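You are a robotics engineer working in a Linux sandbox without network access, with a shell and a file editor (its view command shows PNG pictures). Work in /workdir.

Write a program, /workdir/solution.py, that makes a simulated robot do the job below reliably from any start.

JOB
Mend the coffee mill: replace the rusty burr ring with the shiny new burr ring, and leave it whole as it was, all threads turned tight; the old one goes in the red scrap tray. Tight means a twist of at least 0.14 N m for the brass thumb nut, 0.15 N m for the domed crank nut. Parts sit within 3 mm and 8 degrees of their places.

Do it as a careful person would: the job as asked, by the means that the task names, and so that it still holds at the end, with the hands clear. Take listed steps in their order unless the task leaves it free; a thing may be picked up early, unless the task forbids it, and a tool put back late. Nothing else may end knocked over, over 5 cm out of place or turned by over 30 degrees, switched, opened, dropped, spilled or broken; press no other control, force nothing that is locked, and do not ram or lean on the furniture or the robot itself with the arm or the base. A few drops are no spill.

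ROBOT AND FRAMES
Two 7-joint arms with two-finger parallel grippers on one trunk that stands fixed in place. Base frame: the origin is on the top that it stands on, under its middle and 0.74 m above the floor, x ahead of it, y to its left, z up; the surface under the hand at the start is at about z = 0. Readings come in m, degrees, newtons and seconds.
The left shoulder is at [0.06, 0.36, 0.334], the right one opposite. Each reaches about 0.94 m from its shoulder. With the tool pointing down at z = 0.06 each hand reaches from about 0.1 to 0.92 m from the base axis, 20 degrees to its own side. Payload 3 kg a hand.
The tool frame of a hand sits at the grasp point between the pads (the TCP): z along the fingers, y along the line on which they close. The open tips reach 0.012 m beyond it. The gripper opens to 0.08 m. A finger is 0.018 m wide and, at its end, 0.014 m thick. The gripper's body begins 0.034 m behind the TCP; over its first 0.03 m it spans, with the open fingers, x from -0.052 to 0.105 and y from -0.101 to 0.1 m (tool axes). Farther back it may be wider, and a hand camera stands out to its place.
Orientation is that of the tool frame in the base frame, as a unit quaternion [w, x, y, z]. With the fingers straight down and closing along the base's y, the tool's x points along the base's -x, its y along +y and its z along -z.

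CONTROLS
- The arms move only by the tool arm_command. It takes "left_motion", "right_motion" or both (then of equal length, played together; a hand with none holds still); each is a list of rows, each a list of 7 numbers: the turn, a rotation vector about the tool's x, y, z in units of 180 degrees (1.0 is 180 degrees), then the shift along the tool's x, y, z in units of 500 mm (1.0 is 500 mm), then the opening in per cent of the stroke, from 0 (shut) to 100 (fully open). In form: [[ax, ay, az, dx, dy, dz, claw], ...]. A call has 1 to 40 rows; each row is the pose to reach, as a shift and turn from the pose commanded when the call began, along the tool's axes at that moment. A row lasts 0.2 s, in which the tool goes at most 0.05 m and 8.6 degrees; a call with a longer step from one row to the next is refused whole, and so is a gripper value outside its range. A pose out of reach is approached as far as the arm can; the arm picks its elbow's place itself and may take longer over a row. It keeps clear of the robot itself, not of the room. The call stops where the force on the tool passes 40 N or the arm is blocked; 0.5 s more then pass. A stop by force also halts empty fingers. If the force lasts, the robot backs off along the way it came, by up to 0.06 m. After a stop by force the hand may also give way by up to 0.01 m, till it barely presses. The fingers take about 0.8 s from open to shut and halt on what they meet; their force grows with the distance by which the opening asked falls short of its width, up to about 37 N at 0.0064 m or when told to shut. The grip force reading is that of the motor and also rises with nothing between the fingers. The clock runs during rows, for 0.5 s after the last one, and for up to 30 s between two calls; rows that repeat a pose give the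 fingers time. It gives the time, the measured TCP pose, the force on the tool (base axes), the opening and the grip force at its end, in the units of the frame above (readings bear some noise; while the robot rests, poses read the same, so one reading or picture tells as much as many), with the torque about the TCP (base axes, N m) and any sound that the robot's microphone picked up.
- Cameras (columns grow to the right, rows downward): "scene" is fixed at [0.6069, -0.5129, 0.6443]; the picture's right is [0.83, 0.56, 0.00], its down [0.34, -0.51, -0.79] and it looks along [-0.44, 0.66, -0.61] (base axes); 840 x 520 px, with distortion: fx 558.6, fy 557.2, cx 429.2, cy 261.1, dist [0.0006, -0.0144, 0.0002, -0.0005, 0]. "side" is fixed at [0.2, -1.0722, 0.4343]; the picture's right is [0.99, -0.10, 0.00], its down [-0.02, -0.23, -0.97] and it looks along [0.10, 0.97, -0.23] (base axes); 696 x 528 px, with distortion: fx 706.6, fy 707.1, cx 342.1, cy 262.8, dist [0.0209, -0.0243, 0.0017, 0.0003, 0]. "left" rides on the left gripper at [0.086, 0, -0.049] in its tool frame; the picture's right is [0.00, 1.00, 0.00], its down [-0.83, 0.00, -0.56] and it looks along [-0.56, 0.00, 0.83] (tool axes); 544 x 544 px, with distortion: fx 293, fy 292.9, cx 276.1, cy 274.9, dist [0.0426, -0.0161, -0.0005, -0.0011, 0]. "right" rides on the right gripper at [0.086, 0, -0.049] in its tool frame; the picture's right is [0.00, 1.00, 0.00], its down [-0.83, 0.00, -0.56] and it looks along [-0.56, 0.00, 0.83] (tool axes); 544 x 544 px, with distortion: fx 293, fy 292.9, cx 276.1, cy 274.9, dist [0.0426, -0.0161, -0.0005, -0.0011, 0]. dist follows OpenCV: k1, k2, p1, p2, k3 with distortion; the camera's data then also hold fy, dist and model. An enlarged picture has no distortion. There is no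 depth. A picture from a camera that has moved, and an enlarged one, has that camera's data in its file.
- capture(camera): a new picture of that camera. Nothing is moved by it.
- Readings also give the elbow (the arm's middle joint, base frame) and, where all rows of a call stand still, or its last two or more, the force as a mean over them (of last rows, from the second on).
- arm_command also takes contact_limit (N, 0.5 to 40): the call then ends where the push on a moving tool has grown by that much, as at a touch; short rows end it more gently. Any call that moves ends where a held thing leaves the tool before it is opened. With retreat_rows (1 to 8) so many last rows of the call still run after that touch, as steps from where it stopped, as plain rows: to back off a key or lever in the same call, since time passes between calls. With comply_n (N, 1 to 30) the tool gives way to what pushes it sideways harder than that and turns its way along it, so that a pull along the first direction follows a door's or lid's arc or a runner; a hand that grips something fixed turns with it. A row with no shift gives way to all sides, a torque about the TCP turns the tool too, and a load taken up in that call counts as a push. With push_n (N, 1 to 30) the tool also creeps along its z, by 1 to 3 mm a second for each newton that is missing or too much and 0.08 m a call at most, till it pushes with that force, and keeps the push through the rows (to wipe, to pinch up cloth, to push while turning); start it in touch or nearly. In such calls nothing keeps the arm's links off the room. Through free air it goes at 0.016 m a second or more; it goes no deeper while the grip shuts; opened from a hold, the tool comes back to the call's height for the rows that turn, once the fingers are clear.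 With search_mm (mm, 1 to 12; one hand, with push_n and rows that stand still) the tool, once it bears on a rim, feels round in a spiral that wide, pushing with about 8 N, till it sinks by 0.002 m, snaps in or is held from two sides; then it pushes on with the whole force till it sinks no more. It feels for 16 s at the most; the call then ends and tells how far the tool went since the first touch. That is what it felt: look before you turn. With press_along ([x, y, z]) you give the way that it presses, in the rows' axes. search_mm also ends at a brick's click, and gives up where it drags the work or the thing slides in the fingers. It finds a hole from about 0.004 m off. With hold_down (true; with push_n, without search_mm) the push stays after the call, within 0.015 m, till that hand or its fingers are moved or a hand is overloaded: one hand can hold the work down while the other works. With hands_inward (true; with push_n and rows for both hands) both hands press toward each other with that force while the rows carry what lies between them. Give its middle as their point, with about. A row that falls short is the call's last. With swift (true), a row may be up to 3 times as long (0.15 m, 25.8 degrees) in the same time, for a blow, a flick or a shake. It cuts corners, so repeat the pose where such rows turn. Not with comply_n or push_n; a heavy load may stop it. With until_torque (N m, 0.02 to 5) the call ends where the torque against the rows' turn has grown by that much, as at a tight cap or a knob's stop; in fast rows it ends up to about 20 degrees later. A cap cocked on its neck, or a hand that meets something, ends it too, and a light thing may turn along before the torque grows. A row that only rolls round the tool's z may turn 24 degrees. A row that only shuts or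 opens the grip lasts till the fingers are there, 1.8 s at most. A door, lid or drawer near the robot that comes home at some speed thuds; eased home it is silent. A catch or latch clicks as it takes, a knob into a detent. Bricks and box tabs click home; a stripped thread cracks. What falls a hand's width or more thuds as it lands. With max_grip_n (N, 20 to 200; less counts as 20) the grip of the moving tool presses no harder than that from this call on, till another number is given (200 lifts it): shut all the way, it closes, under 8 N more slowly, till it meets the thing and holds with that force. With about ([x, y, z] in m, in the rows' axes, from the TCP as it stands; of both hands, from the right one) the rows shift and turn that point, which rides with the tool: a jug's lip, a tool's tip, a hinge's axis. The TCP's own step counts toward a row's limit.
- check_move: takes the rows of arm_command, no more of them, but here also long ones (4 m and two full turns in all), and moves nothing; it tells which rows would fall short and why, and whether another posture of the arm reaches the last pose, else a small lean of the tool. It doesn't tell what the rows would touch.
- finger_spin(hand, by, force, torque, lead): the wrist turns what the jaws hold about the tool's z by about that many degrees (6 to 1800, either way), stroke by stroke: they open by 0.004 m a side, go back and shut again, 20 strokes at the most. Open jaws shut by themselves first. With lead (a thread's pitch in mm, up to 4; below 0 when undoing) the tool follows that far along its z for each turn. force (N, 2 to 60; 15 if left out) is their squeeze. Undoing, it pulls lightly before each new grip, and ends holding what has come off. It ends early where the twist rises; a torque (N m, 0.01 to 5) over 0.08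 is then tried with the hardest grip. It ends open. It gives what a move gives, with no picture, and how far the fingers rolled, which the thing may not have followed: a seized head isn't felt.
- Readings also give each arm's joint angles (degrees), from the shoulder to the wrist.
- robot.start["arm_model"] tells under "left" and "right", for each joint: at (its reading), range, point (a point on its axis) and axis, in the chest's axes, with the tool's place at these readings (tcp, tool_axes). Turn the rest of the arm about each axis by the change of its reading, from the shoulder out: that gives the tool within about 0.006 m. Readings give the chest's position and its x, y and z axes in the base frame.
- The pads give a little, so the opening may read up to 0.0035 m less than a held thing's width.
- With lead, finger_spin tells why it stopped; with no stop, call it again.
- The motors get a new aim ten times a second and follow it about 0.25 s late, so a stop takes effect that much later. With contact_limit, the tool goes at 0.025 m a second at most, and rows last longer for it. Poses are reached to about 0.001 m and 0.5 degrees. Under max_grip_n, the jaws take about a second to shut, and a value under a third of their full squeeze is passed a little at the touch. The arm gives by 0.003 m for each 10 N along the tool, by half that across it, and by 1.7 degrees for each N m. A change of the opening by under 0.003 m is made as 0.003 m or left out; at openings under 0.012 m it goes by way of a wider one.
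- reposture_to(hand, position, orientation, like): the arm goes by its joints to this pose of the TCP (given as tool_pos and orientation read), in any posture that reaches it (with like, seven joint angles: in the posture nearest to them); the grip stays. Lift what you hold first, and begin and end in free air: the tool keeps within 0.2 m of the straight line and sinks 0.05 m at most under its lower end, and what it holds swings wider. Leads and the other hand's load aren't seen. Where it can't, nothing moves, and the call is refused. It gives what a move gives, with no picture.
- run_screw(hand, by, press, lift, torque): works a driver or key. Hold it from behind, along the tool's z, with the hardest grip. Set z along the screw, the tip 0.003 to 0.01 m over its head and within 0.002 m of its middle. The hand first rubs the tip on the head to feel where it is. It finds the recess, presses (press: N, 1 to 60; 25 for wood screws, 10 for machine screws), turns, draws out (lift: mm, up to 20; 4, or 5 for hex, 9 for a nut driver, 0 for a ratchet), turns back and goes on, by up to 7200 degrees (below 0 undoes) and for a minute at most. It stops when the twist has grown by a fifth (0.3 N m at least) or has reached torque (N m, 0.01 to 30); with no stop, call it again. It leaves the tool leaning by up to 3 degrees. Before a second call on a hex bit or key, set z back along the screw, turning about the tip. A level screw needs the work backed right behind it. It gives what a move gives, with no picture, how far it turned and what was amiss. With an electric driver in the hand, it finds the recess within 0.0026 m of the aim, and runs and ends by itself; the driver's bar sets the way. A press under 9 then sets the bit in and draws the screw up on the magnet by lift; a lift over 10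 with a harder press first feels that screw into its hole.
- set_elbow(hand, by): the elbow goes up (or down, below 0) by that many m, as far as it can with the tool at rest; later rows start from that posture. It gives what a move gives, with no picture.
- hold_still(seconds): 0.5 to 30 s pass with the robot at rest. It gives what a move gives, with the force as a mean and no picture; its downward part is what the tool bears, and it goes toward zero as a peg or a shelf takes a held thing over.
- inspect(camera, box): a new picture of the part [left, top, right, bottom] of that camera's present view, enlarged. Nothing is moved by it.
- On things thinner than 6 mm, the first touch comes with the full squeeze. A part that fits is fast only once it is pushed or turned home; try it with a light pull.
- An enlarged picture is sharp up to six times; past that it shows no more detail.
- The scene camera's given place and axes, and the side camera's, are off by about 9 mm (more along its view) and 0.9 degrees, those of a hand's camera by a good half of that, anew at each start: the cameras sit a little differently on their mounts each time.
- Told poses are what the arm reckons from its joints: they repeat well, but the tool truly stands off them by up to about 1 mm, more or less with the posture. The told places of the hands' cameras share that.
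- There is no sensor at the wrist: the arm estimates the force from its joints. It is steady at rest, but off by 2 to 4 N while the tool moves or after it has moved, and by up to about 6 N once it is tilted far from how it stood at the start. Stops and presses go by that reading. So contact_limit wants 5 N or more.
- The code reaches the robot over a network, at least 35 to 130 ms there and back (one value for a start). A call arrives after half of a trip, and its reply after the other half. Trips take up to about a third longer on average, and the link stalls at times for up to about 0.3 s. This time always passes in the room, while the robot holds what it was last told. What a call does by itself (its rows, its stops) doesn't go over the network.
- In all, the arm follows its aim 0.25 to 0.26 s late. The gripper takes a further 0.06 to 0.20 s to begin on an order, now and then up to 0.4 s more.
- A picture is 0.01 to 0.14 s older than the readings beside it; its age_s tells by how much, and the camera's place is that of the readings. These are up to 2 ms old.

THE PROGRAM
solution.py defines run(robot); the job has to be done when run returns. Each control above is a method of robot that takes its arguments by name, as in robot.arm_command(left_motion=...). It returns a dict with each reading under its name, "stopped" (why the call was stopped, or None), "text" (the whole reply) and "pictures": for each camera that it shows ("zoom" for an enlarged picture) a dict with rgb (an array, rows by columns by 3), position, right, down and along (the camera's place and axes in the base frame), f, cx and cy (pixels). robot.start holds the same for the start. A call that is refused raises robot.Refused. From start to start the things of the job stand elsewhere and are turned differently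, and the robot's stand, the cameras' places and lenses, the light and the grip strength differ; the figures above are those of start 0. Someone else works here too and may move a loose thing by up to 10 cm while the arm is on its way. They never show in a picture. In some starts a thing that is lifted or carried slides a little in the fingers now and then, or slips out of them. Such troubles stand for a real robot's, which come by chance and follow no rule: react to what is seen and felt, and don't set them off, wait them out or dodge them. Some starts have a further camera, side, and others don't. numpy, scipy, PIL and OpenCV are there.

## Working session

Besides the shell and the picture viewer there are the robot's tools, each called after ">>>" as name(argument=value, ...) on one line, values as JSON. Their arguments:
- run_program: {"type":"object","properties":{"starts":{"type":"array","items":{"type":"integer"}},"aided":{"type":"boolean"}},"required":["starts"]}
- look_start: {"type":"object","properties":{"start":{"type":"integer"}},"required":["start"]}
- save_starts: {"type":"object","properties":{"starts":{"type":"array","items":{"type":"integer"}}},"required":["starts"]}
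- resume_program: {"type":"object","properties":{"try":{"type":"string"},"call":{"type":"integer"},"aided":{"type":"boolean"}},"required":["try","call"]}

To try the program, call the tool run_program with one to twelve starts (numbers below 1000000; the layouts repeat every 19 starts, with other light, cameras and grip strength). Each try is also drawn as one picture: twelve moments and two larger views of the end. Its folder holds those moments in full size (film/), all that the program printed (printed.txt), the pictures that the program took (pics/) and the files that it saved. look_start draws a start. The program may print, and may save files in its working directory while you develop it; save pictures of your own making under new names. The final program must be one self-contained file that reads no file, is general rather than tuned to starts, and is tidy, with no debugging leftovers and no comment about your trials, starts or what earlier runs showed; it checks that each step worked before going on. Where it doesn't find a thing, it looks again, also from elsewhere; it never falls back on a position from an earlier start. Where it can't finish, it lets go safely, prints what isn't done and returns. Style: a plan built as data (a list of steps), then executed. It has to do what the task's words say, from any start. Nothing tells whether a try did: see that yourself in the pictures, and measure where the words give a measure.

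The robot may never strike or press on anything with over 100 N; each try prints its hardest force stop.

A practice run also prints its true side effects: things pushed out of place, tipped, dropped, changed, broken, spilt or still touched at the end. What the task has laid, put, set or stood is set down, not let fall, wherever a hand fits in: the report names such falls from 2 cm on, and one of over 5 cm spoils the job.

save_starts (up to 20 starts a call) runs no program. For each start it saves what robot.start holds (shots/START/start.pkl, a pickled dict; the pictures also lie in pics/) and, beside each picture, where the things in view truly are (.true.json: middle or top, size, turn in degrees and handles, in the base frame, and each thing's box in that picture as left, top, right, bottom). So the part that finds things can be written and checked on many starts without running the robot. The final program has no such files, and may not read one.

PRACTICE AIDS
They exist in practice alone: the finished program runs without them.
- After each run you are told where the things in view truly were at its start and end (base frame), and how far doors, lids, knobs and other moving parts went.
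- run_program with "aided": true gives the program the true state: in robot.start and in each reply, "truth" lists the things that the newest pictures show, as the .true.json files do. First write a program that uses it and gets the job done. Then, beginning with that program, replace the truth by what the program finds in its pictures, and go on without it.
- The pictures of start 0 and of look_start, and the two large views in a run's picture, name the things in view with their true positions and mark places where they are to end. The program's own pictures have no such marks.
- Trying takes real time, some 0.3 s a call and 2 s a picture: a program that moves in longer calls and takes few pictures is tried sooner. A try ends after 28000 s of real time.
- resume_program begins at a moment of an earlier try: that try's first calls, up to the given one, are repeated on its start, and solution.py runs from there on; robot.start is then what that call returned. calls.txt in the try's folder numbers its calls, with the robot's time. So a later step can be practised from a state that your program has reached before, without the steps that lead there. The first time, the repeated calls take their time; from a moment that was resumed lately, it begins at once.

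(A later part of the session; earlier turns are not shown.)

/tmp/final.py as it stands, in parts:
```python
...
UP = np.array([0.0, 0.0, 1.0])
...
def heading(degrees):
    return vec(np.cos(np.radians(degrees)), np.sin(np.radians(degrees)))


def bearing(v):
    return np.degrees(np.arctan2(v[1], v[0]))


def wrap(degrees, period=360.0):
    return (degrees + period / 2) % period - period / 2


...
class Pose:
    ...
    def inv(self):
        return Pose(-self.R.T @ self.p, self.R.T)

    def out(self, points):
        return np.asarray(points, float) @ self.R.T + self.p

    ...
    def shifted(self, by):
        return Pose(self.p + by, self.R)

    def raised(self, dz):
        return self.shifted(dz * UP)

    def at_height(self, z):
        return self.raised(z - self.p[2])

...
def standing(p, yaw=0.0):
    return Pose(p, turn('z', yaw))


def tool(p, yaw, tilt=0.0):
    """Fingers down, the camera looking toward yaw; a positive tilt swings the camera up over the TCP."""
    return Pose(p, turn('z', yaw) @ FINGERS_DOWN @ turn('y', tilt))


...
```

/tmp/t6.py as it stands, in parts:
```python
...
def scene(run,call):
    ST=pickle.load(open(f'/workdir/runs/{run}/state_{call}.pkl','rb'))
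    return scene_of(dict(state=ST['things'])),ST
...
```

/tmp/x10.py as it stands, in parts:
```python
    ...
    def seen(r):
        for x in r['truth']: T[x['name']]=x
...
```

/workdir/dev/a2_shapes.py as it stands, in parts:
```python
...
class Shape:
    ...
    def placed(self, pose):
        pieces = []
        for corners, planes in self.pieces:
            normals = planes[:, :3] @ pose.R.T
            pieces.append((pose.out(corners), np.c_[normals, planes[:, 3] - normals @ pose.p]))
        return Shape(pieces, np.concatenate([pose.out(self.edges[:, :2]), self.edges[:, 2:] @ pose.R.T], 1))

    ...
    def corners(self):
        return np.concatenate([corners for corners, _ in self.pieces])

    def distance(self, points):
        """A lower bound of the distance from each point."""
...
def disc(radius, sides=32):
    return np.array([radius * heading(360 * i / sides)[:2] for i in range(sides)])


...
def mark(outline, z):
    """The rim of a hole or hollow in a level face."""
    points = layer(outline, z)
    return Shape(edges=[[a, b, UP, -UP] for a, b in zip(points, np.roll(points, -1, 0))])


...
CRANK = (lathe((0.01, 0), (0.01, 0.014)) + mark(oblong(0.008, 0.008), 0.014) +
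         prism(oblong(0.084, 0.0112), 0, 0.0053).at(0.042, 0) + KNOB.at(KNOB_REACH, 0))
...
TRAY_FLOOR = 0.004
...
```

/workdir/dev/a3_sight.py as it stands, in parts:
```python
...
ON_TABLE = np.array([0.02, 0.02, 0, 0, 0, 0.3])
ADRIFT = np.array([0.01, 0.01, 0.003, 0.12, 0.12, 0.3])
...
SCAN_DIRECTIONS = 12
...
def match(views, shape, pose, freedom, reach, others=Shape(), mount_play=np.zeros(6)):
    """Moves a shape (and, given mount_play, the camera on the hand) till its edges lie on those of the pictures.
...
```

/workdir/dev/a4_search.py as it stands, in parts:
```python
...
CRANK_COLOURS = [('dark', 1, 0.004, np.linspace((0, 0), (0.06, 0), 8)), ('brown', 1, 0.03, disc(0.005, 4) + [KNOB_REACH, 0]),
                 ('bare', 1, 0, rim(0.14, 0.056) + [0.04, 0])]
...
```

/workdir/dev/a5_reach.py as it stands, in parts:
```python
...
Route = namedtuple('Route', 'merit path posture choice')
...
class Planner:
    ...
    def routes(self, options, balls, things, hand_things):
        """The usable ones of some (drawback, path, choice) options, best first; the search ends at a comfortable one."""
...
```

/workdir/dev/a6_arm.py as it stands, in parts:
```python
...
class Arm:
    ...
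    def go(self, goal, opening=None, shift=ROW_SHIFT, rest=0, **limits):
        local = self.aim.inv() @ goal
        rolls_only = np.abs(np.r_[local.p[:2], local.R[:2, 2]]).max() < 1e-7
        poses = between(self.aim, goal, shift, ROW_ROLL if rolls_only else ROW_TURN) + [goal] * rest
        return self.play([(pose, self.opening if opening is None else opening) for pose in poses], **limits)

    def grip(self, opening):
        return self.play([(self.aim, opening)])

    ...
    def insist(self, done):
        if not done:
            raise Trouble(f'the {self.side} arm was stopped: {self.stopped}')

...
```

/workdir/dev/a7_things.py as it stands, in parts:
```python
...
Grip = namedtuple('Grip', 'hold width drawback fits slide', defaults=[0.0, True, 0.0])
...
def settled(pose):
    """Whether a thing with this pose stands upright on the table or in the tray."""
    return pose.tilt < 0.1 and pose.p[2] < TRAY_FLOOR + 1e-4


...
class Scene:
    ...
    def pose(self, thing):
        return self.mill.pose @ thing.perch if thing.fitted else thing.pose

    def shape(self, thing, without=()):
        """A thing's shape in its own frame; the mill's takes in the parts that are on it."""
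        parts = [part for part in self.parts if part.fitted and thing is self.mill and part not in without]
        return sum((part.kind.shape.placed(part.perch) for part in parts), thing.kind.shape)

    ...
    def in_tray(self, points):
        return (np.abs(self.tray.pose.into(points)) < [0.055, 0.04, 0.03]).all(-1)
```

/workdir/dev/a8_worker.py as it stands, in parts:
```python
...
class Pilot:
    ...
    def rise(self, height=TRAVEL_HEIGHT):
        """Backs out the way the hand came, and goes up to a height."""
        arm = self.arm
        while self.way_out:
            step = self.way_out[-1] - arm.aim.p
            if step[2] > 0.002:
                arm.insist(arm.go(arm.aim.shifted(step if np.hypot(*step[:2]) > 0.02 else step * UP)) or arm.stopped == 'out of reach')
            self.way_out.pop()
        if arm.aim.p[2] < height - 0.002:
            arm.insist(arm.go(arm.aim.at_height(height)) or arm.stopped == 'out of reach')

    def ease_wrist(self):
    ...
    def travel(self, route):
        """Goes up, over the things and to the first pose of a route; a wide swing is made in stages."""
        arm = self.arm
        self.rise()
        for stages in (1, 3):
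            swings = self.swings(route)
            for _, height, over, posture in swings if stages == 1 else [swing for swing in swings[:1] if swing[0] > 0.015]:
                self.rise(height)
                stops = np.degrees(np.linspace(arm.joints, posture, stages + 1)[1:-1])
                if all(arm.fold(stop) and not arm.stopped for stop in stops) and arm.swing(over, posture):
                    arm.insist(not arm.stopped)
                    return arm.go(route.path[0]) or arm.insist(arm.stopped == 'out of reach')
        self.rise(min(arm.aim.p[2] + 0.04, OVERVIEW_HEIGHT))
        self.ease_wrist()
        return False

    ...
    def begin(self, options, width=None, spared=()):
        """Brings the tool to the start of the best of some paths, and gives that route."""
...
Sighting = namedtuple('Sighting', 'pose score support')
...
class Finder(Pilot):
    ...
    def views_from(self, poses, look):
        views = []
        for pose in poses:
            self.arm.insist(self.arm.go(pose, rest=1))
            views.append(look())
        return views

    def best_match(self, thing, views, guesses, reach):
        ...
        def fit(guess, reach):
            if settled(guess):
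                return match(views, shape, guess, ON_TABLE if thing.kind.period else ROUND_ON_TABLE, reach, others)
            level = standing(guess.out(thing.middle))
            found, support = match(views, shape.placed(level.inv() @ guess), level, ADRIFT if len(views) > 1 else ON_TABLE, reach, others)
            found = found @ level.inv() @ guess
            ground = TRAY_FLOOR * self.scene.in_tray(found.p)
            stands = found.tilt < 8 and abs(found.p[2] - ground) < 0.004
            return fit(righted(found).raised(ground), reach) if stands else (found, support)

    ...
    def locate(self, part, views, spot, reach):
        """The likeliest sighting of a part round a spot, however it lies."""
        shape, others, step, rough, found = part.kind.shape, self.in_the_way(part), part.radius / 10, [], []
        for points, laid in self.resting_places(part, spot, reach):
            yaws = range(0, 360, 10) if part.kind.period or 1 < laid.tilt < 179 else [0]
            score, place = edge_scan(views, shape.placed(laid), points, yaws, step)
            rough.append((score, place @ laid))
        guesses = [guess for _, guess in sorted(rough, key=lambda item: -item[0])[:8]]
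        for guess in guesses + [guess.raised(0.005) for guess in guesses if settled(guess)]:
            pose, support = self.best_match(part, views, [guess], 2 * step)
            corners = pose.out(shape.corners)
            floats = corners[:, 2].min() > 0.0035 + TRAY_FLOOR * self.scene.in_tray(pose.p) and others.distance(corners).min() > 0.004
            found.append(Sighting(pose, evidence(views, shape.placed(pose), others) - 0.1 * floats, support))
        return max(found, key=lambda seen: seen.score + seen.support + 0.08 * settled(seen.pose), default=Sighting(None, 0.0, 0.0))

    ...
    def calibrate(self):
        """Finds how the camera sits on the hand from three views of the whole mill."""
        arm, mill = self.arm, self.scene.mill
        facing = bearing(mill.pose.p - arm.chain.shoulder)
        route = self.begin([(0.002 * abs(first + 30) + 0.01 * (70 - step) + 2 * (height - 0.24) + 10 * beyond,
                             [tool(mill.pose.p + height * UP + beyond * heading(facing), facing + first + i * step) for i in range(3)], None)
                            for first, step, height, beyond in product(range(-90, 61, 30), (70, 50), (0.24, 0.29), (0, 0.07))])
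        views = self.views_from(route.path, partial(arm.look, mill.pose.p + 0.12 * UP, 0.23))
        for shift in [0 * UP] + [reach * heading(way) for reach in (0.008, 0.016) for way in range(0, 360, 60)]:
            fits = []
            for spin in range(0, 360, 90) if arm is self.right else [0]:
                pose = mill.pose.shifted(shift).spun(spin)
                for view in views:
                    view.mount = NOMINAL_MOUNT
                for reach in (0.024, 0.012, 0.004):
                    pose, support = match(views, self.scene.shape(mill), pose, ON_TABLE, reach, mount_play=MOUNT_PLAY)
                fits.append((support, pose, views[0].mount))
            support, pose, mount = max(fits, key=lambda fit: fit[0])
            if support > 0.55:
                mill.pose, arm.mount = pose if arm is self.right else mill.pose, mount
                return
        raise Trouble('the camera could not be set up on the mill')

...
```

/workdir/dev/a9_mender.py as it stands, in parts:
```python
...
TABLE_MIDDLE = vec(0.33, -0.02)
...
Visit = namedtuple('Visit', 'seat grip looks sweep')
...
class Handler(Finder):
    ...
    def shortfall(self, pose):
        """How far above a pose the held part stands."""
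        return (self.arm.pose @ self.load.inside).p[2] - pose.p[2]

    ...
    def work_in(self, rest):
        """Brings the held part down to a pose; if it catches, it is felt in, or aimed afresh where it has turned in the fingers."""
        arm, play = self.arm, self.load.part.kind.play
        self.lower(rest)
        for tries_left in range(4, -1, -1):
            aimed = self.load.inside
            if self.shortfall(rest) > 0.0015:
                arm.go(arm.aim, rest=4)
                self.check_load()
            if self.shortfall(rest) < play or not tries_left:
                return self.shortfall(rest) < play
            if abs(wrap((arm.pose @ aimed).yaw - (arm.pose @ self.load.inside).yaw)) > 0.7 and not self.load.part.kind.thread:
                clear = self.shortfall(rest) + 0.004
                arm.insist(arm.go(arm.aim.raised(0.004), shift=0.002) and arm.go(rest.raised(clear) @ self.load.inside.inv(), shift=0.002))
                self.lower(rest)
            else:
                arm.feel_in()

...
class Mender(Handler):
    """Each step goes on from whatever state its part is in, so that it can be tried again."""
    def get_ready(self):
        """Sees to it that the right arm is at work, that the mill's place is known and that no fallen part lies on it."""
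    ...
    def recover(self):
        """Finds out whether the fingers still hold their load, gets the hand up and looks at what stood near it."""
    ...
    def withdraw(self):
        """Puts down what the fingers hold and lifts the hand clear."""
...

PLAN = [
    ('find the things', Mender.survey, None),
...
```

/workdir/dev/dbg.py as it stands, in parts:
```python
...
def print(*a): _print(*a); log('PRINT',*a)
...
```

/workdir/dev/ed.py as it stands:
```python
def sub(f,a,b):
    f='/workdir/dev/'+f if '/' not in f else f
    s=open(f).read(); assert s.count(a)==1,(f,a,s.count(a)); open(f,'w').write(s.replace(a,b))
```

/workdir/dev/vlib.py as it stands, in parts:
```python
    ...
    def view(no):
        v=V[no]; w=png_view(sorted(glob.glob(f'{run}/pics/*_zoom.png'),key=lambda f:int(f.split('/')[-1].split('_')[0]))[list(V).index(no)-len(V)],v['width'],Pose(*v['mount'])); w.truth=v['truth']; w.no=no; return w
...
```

```bash
cd /workdir; ls runs | tail -8; ls runs/063_*101* | head -20; du -sh runs; df -h /workdir | tail -1; cat dev/mock.py | head -60; cat dev/res.py
```

```text
061_start80
062_start79
063_start101
063_start85
063_start86
063_start87
063_start88
063_start90
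calls.txt
dbg.pkl
film
film.png
log.txt
pics
printed.txt
solution.py
state_0.pkl
state_102.pkl
state_142.pkl
state_180.pkl
state_207.pkl
state_239.pkl
state_306.pkl
state_342.pkl
state_39.pkl
state_396.pkl
state_453.pkl
state_492.pkl
3.5G	runs
/dev/vda        252G  5.1G   77G   7% /
import sys,json,glob,pickle,time,os
os.environ['OMP_NUM_THREADS']='1'; os.environ['OPENBLAS_NUM_THREADS']='1'
exec(open('/workdir/dev/vlib.py').read())
def layout(s):
    T={}
    for f in glob.glob(f'/workdir/shots/{s}/pics/*.true.json'):
        for t in json.load(open(f))['things']: T.setdefault(t['name'],t)
    return {'coffee mill':tpose(T['coffee mill box']),'scrap tray':tpose(T['scrap']),'leaflet':tpose(T['leaflet'])@Pose((0,-0.0965,0)),'new burr ring':tpose(T['shiny new burr ring'])}
class Mock:
    class Refused(Exception): pass
    def __init__(s,n):
        s.start=pickle.load(open(f'/workdir/shots/{n}/start.pkl','rb')); s.st=dict(s.start); s.t=0; s.W=0.02; s.pics=0
        s.K={h:Chain(s.start,h) for h in('left','right')}; s.q={h:np.radians(s.start[h+'_joint angles'])[None] for h in s.K}
        s.aim={h:Pose(*[x[0] for x in s.K[h].forward(s.q[h])[:2]]) for h in s.K}; s.minslack=99
    def reply(s,h,stop=None):
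        P=s.aim[h]; x,y,z,w=Rotation.from_matrix(P.R).as_quat(); s.st.update({h+'_tool_pos':P.p,h+'_orientation':[w,x,y,z],h+'_joint angles':np.degrees(s.q[h][0]),'stopped':None,'text':stop or ''}); return s.st
    def arm_command(s,contact_limit=None,push_n=0,search_mm=0,press_along=0,**k):
        (key,rows),=k.items(); h=key[:-7]; a=s.aim[h]; assert 1<=len(rows)<=40
        for r in rows:
            P=a.nudged(np.r_[np.array(r[3:6])*.5,np.array(r[:3])*np.pi]); d=s.aim[h].inv()@P
            assert np.linalg.norm(d.p)<=0.05 and s.aim[h].angle_to(P)<=(24 if np.abs(np.r_[d.p[:2],d.R[:2,2]]).max()<1e-6 else 8.6),(d.p,s.aim[h].angle_to(P))
            q,ok=s.K[h].solve(P,s.q[h],15)
            if not ok[0]: print('     OUT OF REACH',P.p.round(3),round(P.yaw),np.degrees(s.q[h]).round()); return s.reply(h,'out of reach')
            s.q[h]=q; s.aim[h]=P; s.t+=0.2; s.st[h+'_gripper_width']=r[6]*0.0008 or s.W
        s.t+=0.6; return s.reply(h)
    def check_move(s,**k): return {'text':''}
    def reposture_to(s,hand,position,orientation,like):
        w,x,y,z=orientation; s.aim[hand]=Pose(position,Rotation.from_quat([x,y,z,w]).as_matrix()); s.q[hand]=np.radians(like)[None]; s.t+=3.5; return s.reply(hand)
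    def inspect(s,camera,box):
        assert min(box)>=0 and max(box)<=544; s.pics+=1
        c=s.aim[camera]@NOMINAL_MOUNT
        return {'pictures':{'zoom':dict(rgb=np.full((544,544,3),150,np.uint8),f=293,cx=272,cy=272,position=c.p,right=c.R[:,0],down=c.R[:,1],along=c.R[:,2])}}
def trial(n,L,verbose=False):
    R=Mock(n); g=globals(); merits=[]; parks=[]; rooms=[]; highs=[]
    def fake(views,shape,pose,*a,**k):
        for v in views: v.mount=Pose(NOMINAL_MOUNT.p,NOMINAL_MOUNT.R)
        return pose,0.7
    g['match']=fake; g['evidence']=lambda *a:0.7
    Mender.guesses=lambda s,t,*a:[L[t.name]]
    Mender.best_match=lambda s,t,v,gs,r:(gs[0],0.7)
    def close_on(s,part,grip,pose): R.W=grip.width; return _close(s,part,grip,pose)
    def travel(s,route):
        merits.append((round(float(route.merit),2),s.arm.side[0]+' '+cur[0]))
        if verbose: print('    ',s.arm.side[0],cur[0],round(route.merit,2),route.path[-1].p.round(3),round(route.path[-1].yaw),np.degrees(route.posture).round())
        return _travel(s,route)
    def swing(s,goal,j):
        if s is M.arm and M.load: highs.append((cur[0],round(float(max(goal.p[2],s.aim.p[2])),2)))
        if s is M.arm: rooms.append((round(float(M.planner.swing_room(s.joints,j,M.balls(),M.scene.bulk())),3),round(float(M.planner.swing_room(s.joints,j,M.balls(),Shape())),3),cur[0]))
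        return _swing(s,goal,j)
    Mender.close_on=close_on; Mender.travel=travel; Arm.swing=swing
    Arm.resists=lambda s,t:True
    yaws=iter([0,-9,3,-3,0]*3); Mender.confirm=lambda s,p,l:(_confirm(s,p,l),standing(0*UP,next(yaws) if p.name=='crank' else 0))[1]
    Mender.locate=lambda s,p,v,spot,r:Sighting(righted(p.pose),0.7,0.7)
    def turned(s,w):
        r=_turned(s,w); turns.append((w,round(float(r),2))); return r
    turns=[]; Mender.ease_if_turned=turned
    def eot(s,*a):
        r=_eot(s,*a)
        if verbose: print('       ease',a[0].name,len(a),round(float(r),2))
        return r
import sys,base64,zlib,subprocess
run,call,x=sys.argv[1:4]
blob=base64.b64encode(zlib.compress(open(f'/workdir/runs/{run}/state_{call}.pkl','rb').read())).decode()
src=f'''
import base64,zlib
_STATE=pickle.loads(zlib.decompress(base64.b64decode("{blob}")))
class Resumed:
    def __init__(s,robot):
        s._r=robot; s.start=dict(robot.hold_still(seconds=0.5)); s.start.update(_STATE['model'])
        s.start['pictures']={{h:robot.capture(camera=h)['pictures'][h] for h in ('left','right')}}; s.Refused=robot.Refused
    def __getattr__(s,n): return getattr(s._r,n)
def restore(R):
    m=Mender(R); D=_STATE; P=lambda x:x and Pose(*x)
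    for n,t in D['things'].items():
        x=m.scene.things[n]; x.fitted,x.rise,x.known,x.met,x.pose=t['fitted'],t['rise'],t['known'],t['met'],P(t['pose']); x.astray=t.get('astray',False)
    m.scene.first_yaw=D.get('first_yaw',m.scene.mill.pose.yaw)
    m.arm.mount=P(D['mount']); m.arm.opening=D['opening']; m.bare=np.unpackbits(D['bare'])[:m.bare.size].reshape(m.bare.shape)>0
    m.planner.mind(m.idle.chain,m.idle.joints); _S['mender']=m; m.arm.calibrated=True
    if D['load']:
        n,h,g,i,s=D['load']; m.load=Load(m.scene.things[n],Grip(P(h),*g),P(i),P(s))
    return m
def go_on(m,R,first=None,last=None):
    global PLAN,Mender
    PLAN=PLAN[_STATE['step'] if first is None else first:last]; K=Mender
    class Again(K):
        def __new__(c,r): return m
    Mender=Again
    _run(R)
def run(robot):
    R=Spy(Resumed(robot))
    try: main(restore(R),R)
    except Exception: print('EXC',traceback.format_exc()[-900:])
    log('END',_S['t'],_S['calls']); pickle.dump(dict(views=_S['views'],matches=_M),open('dbg.pkl','wb'))
'''+open(x).read()
open('/tmp/extra.py','w').write(src); subprocess.run(['/workdir/dev/mk.sh','/tmp/extra.py'])
```

```bash
cd /workdir; cp -r dev /tmp/dev_bak6; awk 'length>130{print FILENAME":"FNR": "$0}' dev/a[0-9]*_*.py; cat dev/ed.py
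```

```text
dev/a2_shapes.py:110:             lathe((0.011, 0.013), (0.011, 0.017), (0.005, 0.0194), (0.001, 0.02)) + mark(disc(0.0034, 16), 0) + mark(disc(0.011), 0.017))
dev/a3_sight.py:59:         squares = np.array([((x * right + y * down) ** 2).sum(2) for x, y in disc(1, 2 * SCAN_DIRECTIONS)[:SCAN_DIRECTIONS]], np.float32)
dev/a3_sight.py:107:         slopes, misses, weights, step = np.concatenate(slopes), np.concatenate(misses), np.concatenate(weights), np.zeros(len(free))
dev/a3_sight.py:142:         maps = np.pad([cv2.blur(cv2.dilate(edges, np.ones((blot, blot))), (blot, blot)) for edges in view.edge_maps], [[0], [1], [1]])
dev/a4_search.py:84: RUSTY_RING_COLOURS = [('filled', 1, 0.022, disc(0.018, 12)), ('brown', 1, 0.022, disc(0.018, 12)), ('bare', 1, 0, disc(0.042, 16))]
dev/a5_reach.py:76:     balls += [(0.091, 0, -0.064, 0.021), (0.096, 0, -0.045, 0.01), (0.06, 0, -0.085, 0.01), (-0.04, 0, -0.058, 0.018), (-0.04, 0, -0.074, 0.018)]
dev/a5_reach.py:173:                 routes = sorted(routes + [Route(followed[0] - drawback, path, followed[1], choice)], key=lambda route: -route.merit)
dev/a7_things.py:27:     CRANK, CRANK_COLOURS, 360, (0,), [Grip(tool(0.014 * UP, yaw), 0.0193, 0.001 * abs(yaw)) for yaw in (0, 15, -15, 180, 165, -165)],
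dev/a7_things.py:29: KNOB_GRIPS = [Grip(tool(vec(KNOB_REACH, 0, 0.029), yaw), 0.023, 0.002 * abs(wrap(yaw, 180))) for yaw in (0, 30, -30, 150, 180, 210)]
dev/a8_worker.py:47:                 arm.insist(arm.go(arm.aim.shifted(step if np.hypot(*step[:2]) > 0.02 else step * UP)) or arm.stopped == 'out of reach')
dev/a8_worker.py:59:         """Ways by the joints to a pose over the start of a route, as (room, height, pose, posture), the roomy and low ones first."""
dev/a8_worker.py:164:             found, support = match(views, shape.placed(level.inv() @ guess), level, ADRIFT if len(views) > 1 else ON_TABLE, reach, others)
dev/a8_worker.py:251:             points = points[(others.distance(points + 0.01 * UP) > 0.004) & ((others.distance(points - 0.005 * UP) < 0.006) | (not level))]
dev/a8_worker.py:269:             floats = corners[:, 2].min() > 0.0035 + TRAY_FLOOR * self.scene.in_tray(pose.p) and others.distance(corners).min() > 0.004
dev/a8_worker.py:271:         return max(found, key=lambda seen: seen.score + seen.support + 0.08 * settled(seen.pose), default=Sighting(None, 0.0, 0.0))
dev/a8_worker.py:324:                              [tool(mill.pose.p + height * UP + beyond * heading(facing), facing + first + i * step) for i in range(3)], None)
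dev/a9_mender.py:16: # For a part in the fingers: how far a picture may shift and turn it, and how much of that is taken for noise (the yaw's in m at its rim)
dev/a9_mender.py:107:                 options.append((drawback + grip.drawback + cramped, [*looks, top, down, *way_out], Visit(seat, grip, looks, sweep)))
dev/a9_mender.py:285:         """Brings the held part down to a pose; if it catches, it is felt in, or aimed afresh where it has turned in the fingers."""
dev/a9_mender.py:297:                 arm.insist(arm.go(arm.aim.raised(0.004), shift=0.002) and arm.go(rest.raised(clear) @ self.load.inside.inv(), shift=0.002))
dev/a9_mender.py:379:                  0.2 * np.maximum(0.2 - off_edge, 0) - 0.06 * np.linalg.norm(cells - TABLE_MIDDLE, axis=2) - (room < part.radius - 0.02))
dev/a9_mender.py:433:                 ranked += [(drawback - route.merit, path, place) for route in self.planner.routes(ways, balls, things, things)[:1]]
def sub(f,a,b):
    f='/workdir/dev/'+f if '/' not in f else f
    s=open(f).read(); assert s.count(a)==1,(f,a,s.count(a)); open(f,'w').write(s.replace(a,b))
```

```bash
cd /workdir; python3 - <<'E'
exec(open('/workdir/dev/ed.py').read())
sub('a2_shapes.py',"""(0.005, 0.0194), (0.001, 0.02)) + mark(disc(0.0034, 16), 0) + mark(disc(0.011), 0.017))""",
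"""(0.005, 0.0194), (0.001, 0.02)) +
            mark(disc(0.0034, 16), 0) + mark(disc(0.011), 0.017))""")
sub('a3_sight.py',"""        squares = np.array([((x * right + y * down) ** 2).sum(2) for x, y in disc(1, 2 * SCAN_DIRECTIONS)[:SCAN_DIRECTIONS]], np.float32)
""","""        directions = disc(1, 2 * SCAN_DIRECTIONS)[:SCAN_DIRECTIONS]
        squares = np.array([((x * right + y * down) ** 2).sum(2) for x, y in directions], np.float32)
""")
sub('a3_sight.py',"""        slopes, misses, weights, step = np.concatenate(slopes), np.concatenate(misses), np.concatenate(weights), np.zeros(len(free))
""","""        slopes, misses, weights = np.concatenate(slopes), np.concatenate(misses), np.concatenate(weights)
        step = np.zeros(len(free))
""")
sub('a3_sight.py',"""        maps = np.pad([cv2.blur(cv2.dilate(edges, np.ones((blot, blot))), (blot, blot)) for edges in view.edge_maps], [[0], [1], [1]])
""","""        maps = [cv2.blur(cv2.dilate(edges, np.ones((blot, blot))), (blot, blot)) for edges in view.edge_maps]
        maps = np.pad(maps, [[0], [1], [1]])
""")
sub('a4_search.py',"""('brown', 1, 0.022, disc(0.018, 12)), ('bare', 1, 0, disc(0.042, 16))]""","""('brown', 1, 0.022, disc(0.018, 12)),
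                      ('bare', 1, 0, disc(0.042, 16))]""")
sub('a5_reach.py',"""(0.06, 0, -0.085, 0.01), (-0.04, 0, -0.058, 0.018), (-0.04, 0, -0.074, 0.018)]
    balls += [(0, -0.065,""","""(0.06, 0, -0.085, 0.01)]
    balls += [(-0.04, 0, -0.058, 0.018), (-0.04, 0, -0.074, 0.018), (0, -0.065,""")
sub('a5_reach.py',"""                routes = sorted(routes + [Route(followed[0] - drawback, path, followed[1], choice)], key=lambda route: -route.merit)
""","""                routes.append(Route(followed[0] - drawback, path, followed[1], choice))
                routes.sort(key=lambda route: -route.merit)
""")
sub('a7_things.py',"""    CRANK, CRANK_COLOURS, 360, (0,), [Grip(""","""    CRANK, CRANK_COLOURS, 360, (0,),
    [Grip(""")
sub('a7_things.py',"""0.002 * abs(wrap(yaw, 180))) for yaw in (0, 30, -30, 150, 180, 210)]""","""0.002 * abs(wrap(yaw, 180)))
              for yaw in (0, 30, -30, 150, 180, 210)]""")
sub('a8_worker.py',"""                arm.insist(arm.go(arm.aim.shifted(step if np.hypot(*step[:2]) > 0.02 else step * UP)) or arm.stopped == 'out of reach')
""","""                arm.approach(arm.aim.shifted(step if np.hypot(*step[:2]) > 0.02 else step * UP))
""")
sub('a8_worker.py',"""            arm.insist(arm.go(arm.aim.at_height(height)) or arm.stopped == 'out of reach')
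""","""            arm.approach(arm.aim.at_height(height))
""")
sub('a8_worker.py',"""                    return arm.go(route.path[0]) or arm.insist(arm.stopped == 'out of reach')
""","""                    return arm.approach(route.path[0])
""")
sub('a6_arm.py',"""    def grip(self, opening):
""","""    def approach(self, goal):
        \"\"\"Goes toward a pose as far as the arm reaches, and tells whether it got there.\"\"\"
        arrived = self.go(goal)
        self.insist(arrived or self.stopped == 'out of reach')
        return arrived

    def grip(self, opening):
""")
sub('a8_worker.py','''"""Ways by the joints to a pose over the start of a route, as (room, height, pose, posture), the roomy and low ones first."""''',
'''"""Ways by the joints to a pose over a route's start, as (room, height, pose, posture), roomy and low ones first."""''')
sub('a8_worker.py',"""            level = standing(guess.out(thing.middle))
            found, support = match(views, shape.placed(level.inv() @ guess), level, ADRIFT if len(views) > 1 else ON_TABLE, reach, others)
""","""            level, freedom = standing(guess.out(thing.middle)), ADRIFT if len(views) > 1 else ON_TABLE
            found, support = match(views, shape.placed(level.inv() @ guess), level, freedom, reach, others)
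""")
sub('a8_worker.py',"""            points = points[(others.distance(points + 0.01 * UP) > 0.004) & ((others.distance(points - 0.005 * UP) < 0.006) | (not level))]
""","""            borne = (others.distance(points - 0.005 * UP) < 0.006) | (not level)
            points = points[borne & (others.distance(points + 0.01 * UP) > 0.004)]
""")
sub('a8_worker.py',"""            corners = pose.out(shape.corners)
            floats = corners[:, 2].min() > 0.0035 + TRAY_FLOOR * self.scene.in_tray(pose.p) and others.distance(corners).min() > 0.004
""","""            corners, ground = pose.out(shape.corners), TRAY_FLOOR * self.scene.in_tray(pose.p)
            floats = corners[:, 2].min() > ground + 0.0035 and others.distance(corners).min() > 0.004
""")
sub('a8_worker.py',"""        return max(found, key=lambda seen: seen.score + seen.support + 0.08 * settled(seen.pose), default=Sighting(None, 0.0, 0.0))
""","""        return max(found, default=Sighting(None, 0.0, 0.0),
                   key=lambda seen: seen.score + seen.support + 0.08 * settled(seen.pose))
""")
sub('a8_worker.py',"""        facing = bearing(mill.pose.p - arm.chain.shoulder)
        route = self.begin([(0.002 * abs(first + 30) + 0.01 * (70 - step) + 2 * (height - 0.24) + 10 * beyond,
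                             [tool(mill.pose.p + height * UP + beyond * heading(facing), facing + first + i * step) for i in range(3)], None)
                            for first, step, height, beyond in product(range(-90, 61, 30), (70, 50), (0.24, 0.29), (0, 0.07))])
        views = self.views_from(route.path, partial(""","""        facing, options = bearing(mill.pose.p - arm.chain.shoulder), []
        for first, step, height, beyond in product(range(-90, 61, 30), (70, 50), (0.24, 0.29), (0, 0.07)):
            path = [tool(mill.pose.p + height * UP + beyond * heading(facing), facing + first + i * step) for i in range(3)]
            options.append((0.002 * abs(first + 30) + 0.01 * (70 - step) + 2 * (height - 0.24) + 10 * beyond, path, None))
        views = self.views_from(self.begin(options).path, partial(""")
sub('a9_mender.py',"""# For a part in the fingers: how far a picture may shift and turn it, and how much of that is taken for noise (the yaw's in m at its rim)
""","""# For a part in the fingers: how far a picture may shift and turn it,
# and how much of that is taken for noise (the yaw's in m at its rim)
""")
sub('a9_mender.py',"""                options.append((drawback + grip.drawback + cramped, [*looks, top, down, *way_out], Visit(seat, grip, looks, sweep)))
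""","""                path = [*looks, top, down, *way_out]
                options.append((drawback + grip.drawback + cramped, path, Visit(seat, grip, looks, sweep)))
""")
sub('a9_mender.py','''"""Brings the held part down to a pose; if it catches, it is felt in, or aimed afresh where it has turned in the fingers."""''',
'''"""Brings the held part down to a pose; if it catches, it is felt in, or aimed afresh if it has turned in the grip."""''')
sub('a9_mender.py',"""                clear = self.shortfall(rest) + 0.004
                arm.insist(arm.go(arm.aim.raised(0.004), shift=0.002) and arm.go(rest.raised(clear) @ self.load.inside.inv(), shift=0.002))
""","""                clear = rest.raised(self.shortfall(rest) + 0.004) @ self.load.inside.inv()
                arm.insist(arm.go(arm.aim.raised(0.004), shift=0.002) and arm.go(clear, shift=0.002))
""")
sub('a9_mender.py',"""                 0.2 * np.maximum(0.2 - off_edge, 0) - 0.06 * np.linalg.norm(cells - TABLE_MIDDLE, axis=2) - (room < part.radius - 0.02))
""","""                 0.2 * np.maximum(0.2 - off_edge, 0) - 0.06 * np.linalg.norm(cells - TABLE_MIDDLE, axis=2) -
                 (room < part.radius - 0.02))
""")
sub('a9_mender.py',"""                ranked += [(drawback - route.merit, path, place) for route in self.planner.routes(ways, balls, things, things)[:1]]
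""","""                routes = self.planner.routes(ways, balls, things, things)
                ranked += [(drawback - route.merit, path, place) for route in routes[:1]]
""")
s=open('/workdir/dev/a9_mender.py').read()
i=s.index("PLAN = [")
s=s[:i]+'''# (what the step does, how, the part that it is done to)
PLAN = [
    ('find the things', Mender.survey, None),
    ('take off the {}', Mender.lay_aside, 'domed nut'),
    ('take off the {}', Mender.lay_aside, 'crank'),
    ('take off the {}', Mender.lay_aside, 'first thumb nut'),
    ('take off the {}', Mender.lay_aside, 'second thumb nut'),
    ('take off the {}', Mender.lay_aside, 'hopper'),
    ('put the {} in the tray', Mender.scrap, 'rusty burr ring'),
    ('fit the {}', Mender.refit, 'new burr ring'),
    ('fit the {}', Mender.refit, 'hopper'),
    ('screw on the {}', Mender.refit, 'first thumb nut'),
    ('screw on the {}', Mender.refit, 'second thumb nut'),
    ('stand the mill as it stood', Mender.turn_back, None),
    ('fit the {}', Mender.refit, 'crank'),
    ('screw on the {}', Mender.refit, 'domed nut'),
    ('turn the {} back', partial(Mender.square_up, lead=3), 'crank'),
    ('tighten the {}', Mender.refit, 'domed nut'),
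    ('square up the {}', Mender.square_up, 'crank'),
    ('see that the {} is in the tray', Mender.scrap, 'rusty burr ring'),
]
ATTEMPTS = 8


def run(robot):
    mender = Mender(robot)
    for index, (words, action, name) in enumerate(PLAN):
        for _ in range(ATTEMPTS):
            try:
                mender.get_ready()
                action(mender, *[mender.scene.things[name]] if name else [])
                break
            except (Trouble, robot.Refused) as trouble:
                print(f'To {words.format(name)}: {trouble}')
                mender.recover()
        else:
            mender.withdraw()
            print('Not done:', '; '.join(words.format(name) for words, _, name in PLAN[index:]))
            return
    mender.withdraw()
    print('The mill is mended.')
'''
open('/workdir/dev/a9_mender.py','w').write(s)
E
awk 'length>130{print FILENAME":"FNR": "$0}' dev/a[0-9]*_*.py; bash dev/mk.sh final; time python3 dev/mock.py 6 | tail -5
```

```text
2027 solution.py
6 sim 971s cpu 56s pics 114 swings 39 left 0 [(-1.22, 'r fit new burr ring'), (0.97, 'r fit new burr ring'), (1.2, 'r put rusty burr ring')] (0.025, 0.08, 'take hopper') [(0, 1.97), (0, 1.97), (0, 1.97), (0, 1.97)] 
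     HIGH [] 
     PARK [[0.39, -0.01], [0.41, -0.12], [0.47, -0.12], [0.28, 0.02], [0.47, -0.26]]
real	0m56.459s
user	0m55.098s
sys	0m0.416s
```

>>> run_program(starts=[200,201,202,203,204,205], aided=false)

```text
start 200: the program ran to its end; ended at 1310 s after 654 calls; force stops 0; side effects: none; picture: runs/064_start200/film.png
truly, at the start (base frame, m): coffee mill box middle [0.136, 0.149, 0.087], turned -107.0 degrees; grounds drawer middle [0.121, 0.154, 0.031], turned -107.0 degrees; shiny new burr ring middle [0.194, -0.026, 0.011], turned 159.0 degrees; copper hopper middle [0.136, 0.149, 0.118], turned -62.0 degrees; mill crank middle [0.125, 0.11, 0.166], turned -107.0 degrees; brass thumb nut middle [0.169, 0.09, 0.103], turned -107.0 degrees; brass thumb nut middle [0.104, 0.209, 0.103], turned -107.0 degrees; domed crank nut middle [0.136, 0.149, 0.171], turned -107.0 degrees; scrap top [0.382, 0.053, 0.004], turned -77.0 degrees; leaflet middle [0.598, 0.022, 0.133], turned -83.0 degrees; red scrap tray middle [0.382, 0.053, 0.011], turned -77.0 degrees
truly, at the end (base frame, m): coffee mill box middle [0.134, 0.15, 0.087], turned -96.0 degrees; grounds drawer middle [0.114, 0.152, 0.031], turned -96.0 degrees; shiny new burr ring middle [0.134, 0.149, 0.093], turned 85.0 degrees; copper hopper middle [0.135, 0.15, 0.118], turned -51.0 degrees; mill crank middle [0.131, 0.109, 0.166], turned -95.0 degrees; brass thumb nut middle [0.177, 0.097, 0.103], turned -165.0 degrees; brass thumb nut middle [0.091, 0.202, 0.103], turned -35.0 degrees; domed crank nut middle [0.134, 0.15, 0.17], turned 163.0 degrees; rusty burr ring middle [0.382, 0.054, 0.015], turned 60.0 degrees; scrap top [0.382, 0.053, 0.004], turned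 -77.0 degrees; leaflet middle [0.598, 0.022, 0.133], turned -83.0 degrees
To screw on the second thumb nut: the second thumb nut is not where it was
The mill is mended.

start 201: the program ran to its end; ended at 1440 s after 678 calls; force stops 0; side effects: none; picture: runs/064_start201/film.png
truly, at the start (base frame, m): coffee mill box middle [0.272, 0.345, 0.087], turned -133.0 degrees; grounds drawer middle [0.26, 0.356, 0.031], turned -133.0 degrees; shiny new burr ring middle [0.381, 0.139, 0.011], turned 0.0 degrees; copper hopper middle [0.272, 0.345, 0.118], turned -88.0 degrees; mill crank middle [0.244, 0.315, 0.166], turned -133.0 degrees; brass thumb nut middle [0.274, 0.277, 0.103], turned -133.0 degrees; brass thumb nut middle [0.269, 0.413, 0.103], turned -133.0 degrees; domed crank nut middle [0.272, 0.345, 0.171], turned -133.0 degrees; rusty burr ring middle [0.272, 0.345, 0.093], turned -133.0 degrees; scrap top [0.168, 0.023, 0.004], turned -121.0 degrees; leaflet middle [0.562, 0.236, 0.133], turned -94.0 degrees
truly, at the end (base frame, m): coffee mill box middle [0.27, 0.344, 0.087], turned -133.0 degrees; grounds drawer middle [0.258, 0.355, 0.031], turned -133.0 degrees; shiny new burr ring middle [0.271, 0.344, 0.093], turned -133.0 degrees; copper hopper middle [0.27, 0.344, 0.118], turned 92.0 degrees; mill crank middle [0.243, 0.314, 0.166], turned -133.0 degrees; brass thumb nut middle [0.273, 0.276, 0.103], turned 151.0 degrees; brass thumb nut middle [0.268, 0.412, 0.103], turned 154.0 degrees; domed crank nut middle [0.27, 0.344, 0.17], turned -32.0 degrees; rusty burr ring middle [0.168, 0.024, 0.015], turned -90.0 degrees; scrap top [0.168, 0.023, 0.004], turned -121.0 degrees
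To take off the hopper: the right arm was stopped: stopped (right hand): the held thing left the tool; the commanded pose is now the measured one
To fit the new burr ring: the new burr ring does not go home
To screw on the domed nut: the right arm was stopped: stopped (right hand): the held thing left the tool; the commanded pose is now the measured one
The mill is mended.

start 202: the program ran to its end; ended at 1414 s after 690 calls; force stops 1, the hardest at 40 N; side effects: none; picture: runs/064_start202/film.png
truly, at the start (base frame, m): coffee mill box middle [0.178, 0.181, 0.087], turned -112.0 degrees; grounds drawer middle [0.163, 0.187, 0.031], turned -112.0 degrees; shiny new burr ring middle [0.316, -0.047, 0.011], turned -126.0 degrees; copper hopper middle [0.178, 0.181, 0.118], turned -67.0 degrees; mill crank middle [0.162, 0.143, 0.166], turned -112.0 degrees; brass thumb nut middle [0.204, 0.118, 0.103], turned -112.0 degrees; brass thumb nut middle [0.151, 0.243, 0.103], turned -112.0 degrees; domed crank nut middle [0.178, 0.181, 0.171], turned -112.0 degrees; rusty burr ring middle [0.178, 0.181, 0.093], turned -112.0 degrees; scrap top [0.062, -0.169, 0.004], turned 40.0 degrees; leaflet middle [0.517, -0.033, 0.133], turned -79.0 degrees
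truly, at the end (base frame, m): coffee mill box middle [0.177, 0.179, 0.087], turned -106.0 degrees; grounds drawer middle [0.157, 0.184, 0.031], turned -106.0 degrees; shiny new burr ring middle [0.177, 0.18, 0.093], turned -106.0 degrees; copper hopper middle [0.177, 0.179, 0.118], turned -61.0 degrees; mill crank middle [0.165, 0.141, 0.165], turned -106.0 degrees; brass thumb nut middle [0.209, 0.12, 0.103], turned 3.0 degrees; brass thumb nut middle [0.144, 0.239, 0.103], turned 31.0 degrees; domed crank nut middle [0.177, 0.179, 0.17], turned 146.0 degrees; rusty burr ring middle [0.062, -0.169, 0.015], turned -120.0 degrees; scrap top [0.062, -0.169, 0.004], turned 40.0 degrees
To screw on the second thumb nut: the second thumb nut is not where it was
To stand the mill as it stood: the right arm was stopped: stopped in row 17 (right hand): the force on the tool passed its limit at 40 N (the readings are from after the stop); the commanded pose is now the measured one
The mill is mended.

start 203: the program ran to its end; ended at 1241 s after 605 calls; force stops 0; side effects: none; picture: runs/064_start203/film.png
truly, at the start (base frame, m): coffee mill box middle [0.19, 0.123, 0.087], turned -107.0 degrees; grounds drawer middle [0.174, 0.128, 0.031], turned -107.0 degrees; shiny new burr ring middle [0.175, -0.058, 0.011], turned 72.0 degrees; copper hopper middle [0.19, 0.123, 0.118], turned -62.0 degrees; mill crank middle [0.178, 0.084, 0.166], turned -107.0 degrees; brass thumb nut middle [0.221, 0.063, 0.103], turned -107.0 degrees; brass thumb nut middle [0.158, 0.183, 0.103], turned -107.0 degrees; domed crank nut middle [0.19, 0.123, 0.171], turned -107.0 degrees; scrap top [0.35, -0.092, 0.004], turned 180.0 degrees; leaflet middle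 [0.574, 0.11, 0.133], turned -83.0 degrees; red scrap tray middle [0.35, -0.092, 0.011], turned 180.0 degrees
truly, at the end (base frame, m): coffee mill box middle [0.189, 0.123, 0.087], turned -107.0 degrees; grounds drawer middle [0.174, 0.128, 0.031], turned -107.0 degrees; shiny new burr ring middle [0.188, 0.123, 0.093], turned -107.0 degrees; copper hopper middle [0.189, 0.123, 0.118], turned -62.0 degrees; mill crank middle [0.178, 0.084, 0.166], turned -106.0 degrees; brass thumb nut middle [0.221, 0.063, 0.103], turned 18.0 degrees; brass thumb nut middle [0.157, 0.183, 0.103], turned 28.0 degrees; domed crank nut middle [0.189, 0.123, 0.17], turned 172.0 degrees; rusty burr ring middle [0.349, -0.091, 0.015], turned -90.0 degrees; scrap top [0.35, -0.092, 0.004], turned 180.0 degrees
The mill is mended.

start 204: the program ran to its end; ended at 1833 s after 791 calls; force stops 0; side effects: none; picture: runs/064_start204/film.png
truly, at the start (base frame, m): coffee mill box middle [0.171, 0.028, 0.087], turned -64.0 degrees; grounds drawer middle [0.157, 0.021, 0.031], turned -64.0 degrees; shiny new burr ring middle [0.031, -0.101, 0.011], turned -47.0 degrees; copper hopper middle [0.171, 0.028, 0.118], turned -19.0 degrees; mill crank middle [0.189, -0.009, 0.166], turned -64.0 degrees; brass thumb nut middle [0.235, 0.006, 0.103], turned -64.0 degrees; brass thumb nut middle [0.106, 0.05, 0.103], turned -64.0 degrees; domed crank nut middle [0.171, 0.028, 0.171], turned -64.0 degrees; rusty burr ring middle [0.171, 0.028, 0.093], turned -64.0 degrees; scrap top [0.394, 0.112, 0.004], turned 4.0 degrees; leaflet middle [0.62, 0.058, 0.133], turned -85.0 degrees; red scrap tray middle [0.394, 0.112, 0.011], turned 4.0 degrees
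truly, at the end (base frame, m): coffee mill box middle [0.166, 0.025, 0.087], turned -64.0 degrees; grounds drawer middle [0.152, 0.018, 0.031], turned -63.0 degrees; shiny new burr ring middle [0.167, 0.025, 0.093], turned -62.0 degrees; copper hopper middle [0.167, 0.026, 0.118], turned 161.0 degrees; mill crank middle [0.185, -0.011, 0.165], turned -64.0 degrees; brass thumb nut middle [0.231, 0.003, 0.103], turned -107.0 degrees; brass thumb nut middle [0.102, 0.047, 0.103], turned -168.0 degrees; domed crank nut middle [0.166, 0.025, 0.17], turned -150.0 degrees; rusty burr ring middle [0.393, 0.112, 0.015], turned 90.0 degrees; scrap top [0.394, 0.112, 0.004], turned 4.0 degrees; leaflet middle [0.62, 0.058, 0.133], turned -85.0 degrees
To take off the first thumb nut: the first thumb nut is not held as it was
To fit the new burr ring: the new burr ring is not where it was
To fit the new burr ring: the hand finds no way there
To fit the hopper: the right arm was stopped: stopped in row 1 (right hand): the held thing left the tool; the commanded pose is now the measured one
The mill is mended.

start 205: the program ran to its end; ended at 1446 s after 695 calls; force stops 0; side effects: none; picture: runs/064_start205/film.png
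truly, at the start (base frame, m): coffee mill box middle [0.164, 0.184, 0.087], turned -132.0 degrees; shiny new burr ring middle [0.434, 0.063, 0.011], turned 36.0 degrees; copper hopper middle [0.164, 0.184, 0.118], turned -87.0 degrees; mill crank middle [0.137, 0.154, 0.166], turned -132.0 degrees; brass thumb nut middle [0.168, 0.116, 0.103], turned -132.0 degrees; brass thumb nut middle [0.16, 0.252, 0.103], turned -132.0 degrees; domed crank nut middle [0.164, 0.184, 0.171], turned -132.0 degrees; scrap top [0.208, -0.179, 0.004], turned 84.0 degrees; leaflet middle [0.601, -0.009, 0.133], turned -86.0 degrees
truly, at the end (base frame, m): coffee mill box middle [0.158, 0.174, 0.087], turned -143.0 degrees; shiny new burr ring middle [0.158, 0.173, 0.093], turned -143.0 degrees; copper hopper middle [0.158, 0.173, 0.118], turned -98.0 degrees; mill crank middle [0.125, 0.15, 0.166], turned -143.0 degrees; brass thumb nut middle [0.148, 0.106, 0.103], turned -34.0 degrees; brass thumb nut middle [0.168, 0.241, 0.103], turned -21.0 degrees; domed crank nut middle [0.158, 0.174, 0.17], turned 1.0 degrees; rusty burr ring middle [0.208, -0.18, 0.015], turned 180.0 degrees; scrap top [0.208, -0.179, 0.004], turned 84.0 degrees
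The mill is mended.
```

View /workdir/runs/064_start202/film.png

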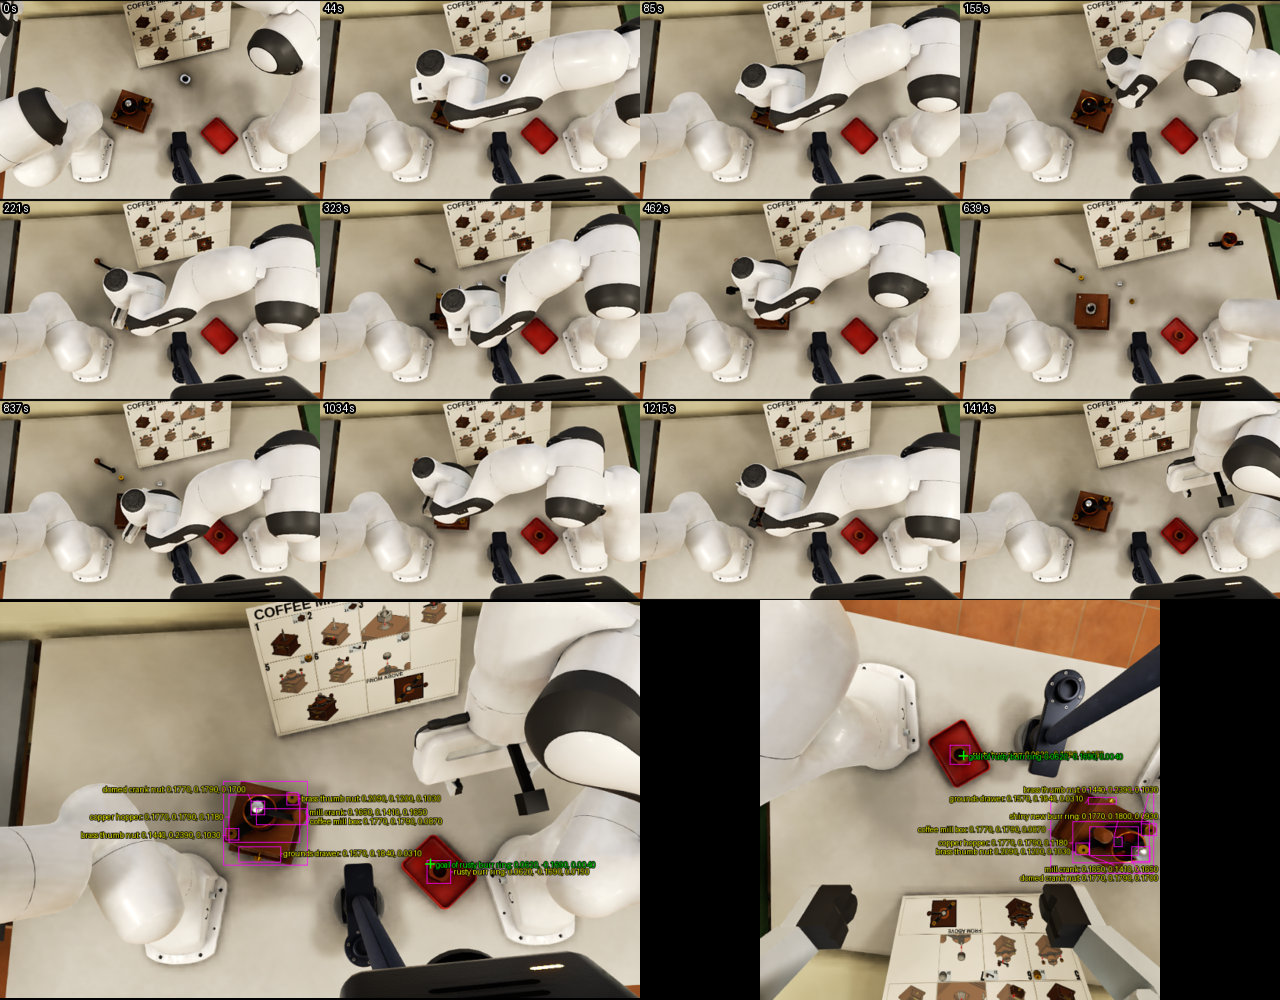

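```bash
cd /workdir; cp solution.py /tmp/solution_v064.py; grep -n -i "force on the tool\|stopped" runs/064_start202/calls.txt | head; head -5 runs/064_start202/calls.txt | cut -c1-300; ls runs/064_start202; ls runs/064_start202/pics | wc -l; grep -n "40 N" runs/060_start81/log.txt | cut -c1-250
```

```text
1 1.1 s arm_command
2 2.1 s arm_command
3 6.3 s reposture_to
4 8.7 s reposture_to
5 9.5 s arm_command
calls.txt
film
film.png
pics
printed.txt
solution.py
260
723:    #490 t1026.1 Rarm16 p[0.1281, 0.0995, 0.1451] F[-1.5, 0.4, 0.9] Tz-0.15 w0.0616 g44.6 J[65, 5, 16, 144, -3, 31, 72] stopped in row 9 (right hand): the force on the tool passed its limit at 40 N (the readings are from after the stop); the comm
725:PRINT stand the mill as it stood : the right arm was stopped: stopped in row 9 (right hand): the force on the tool passed its limit at 40 N (the readings are from after the stop); the commanded pose is now the measured one
```

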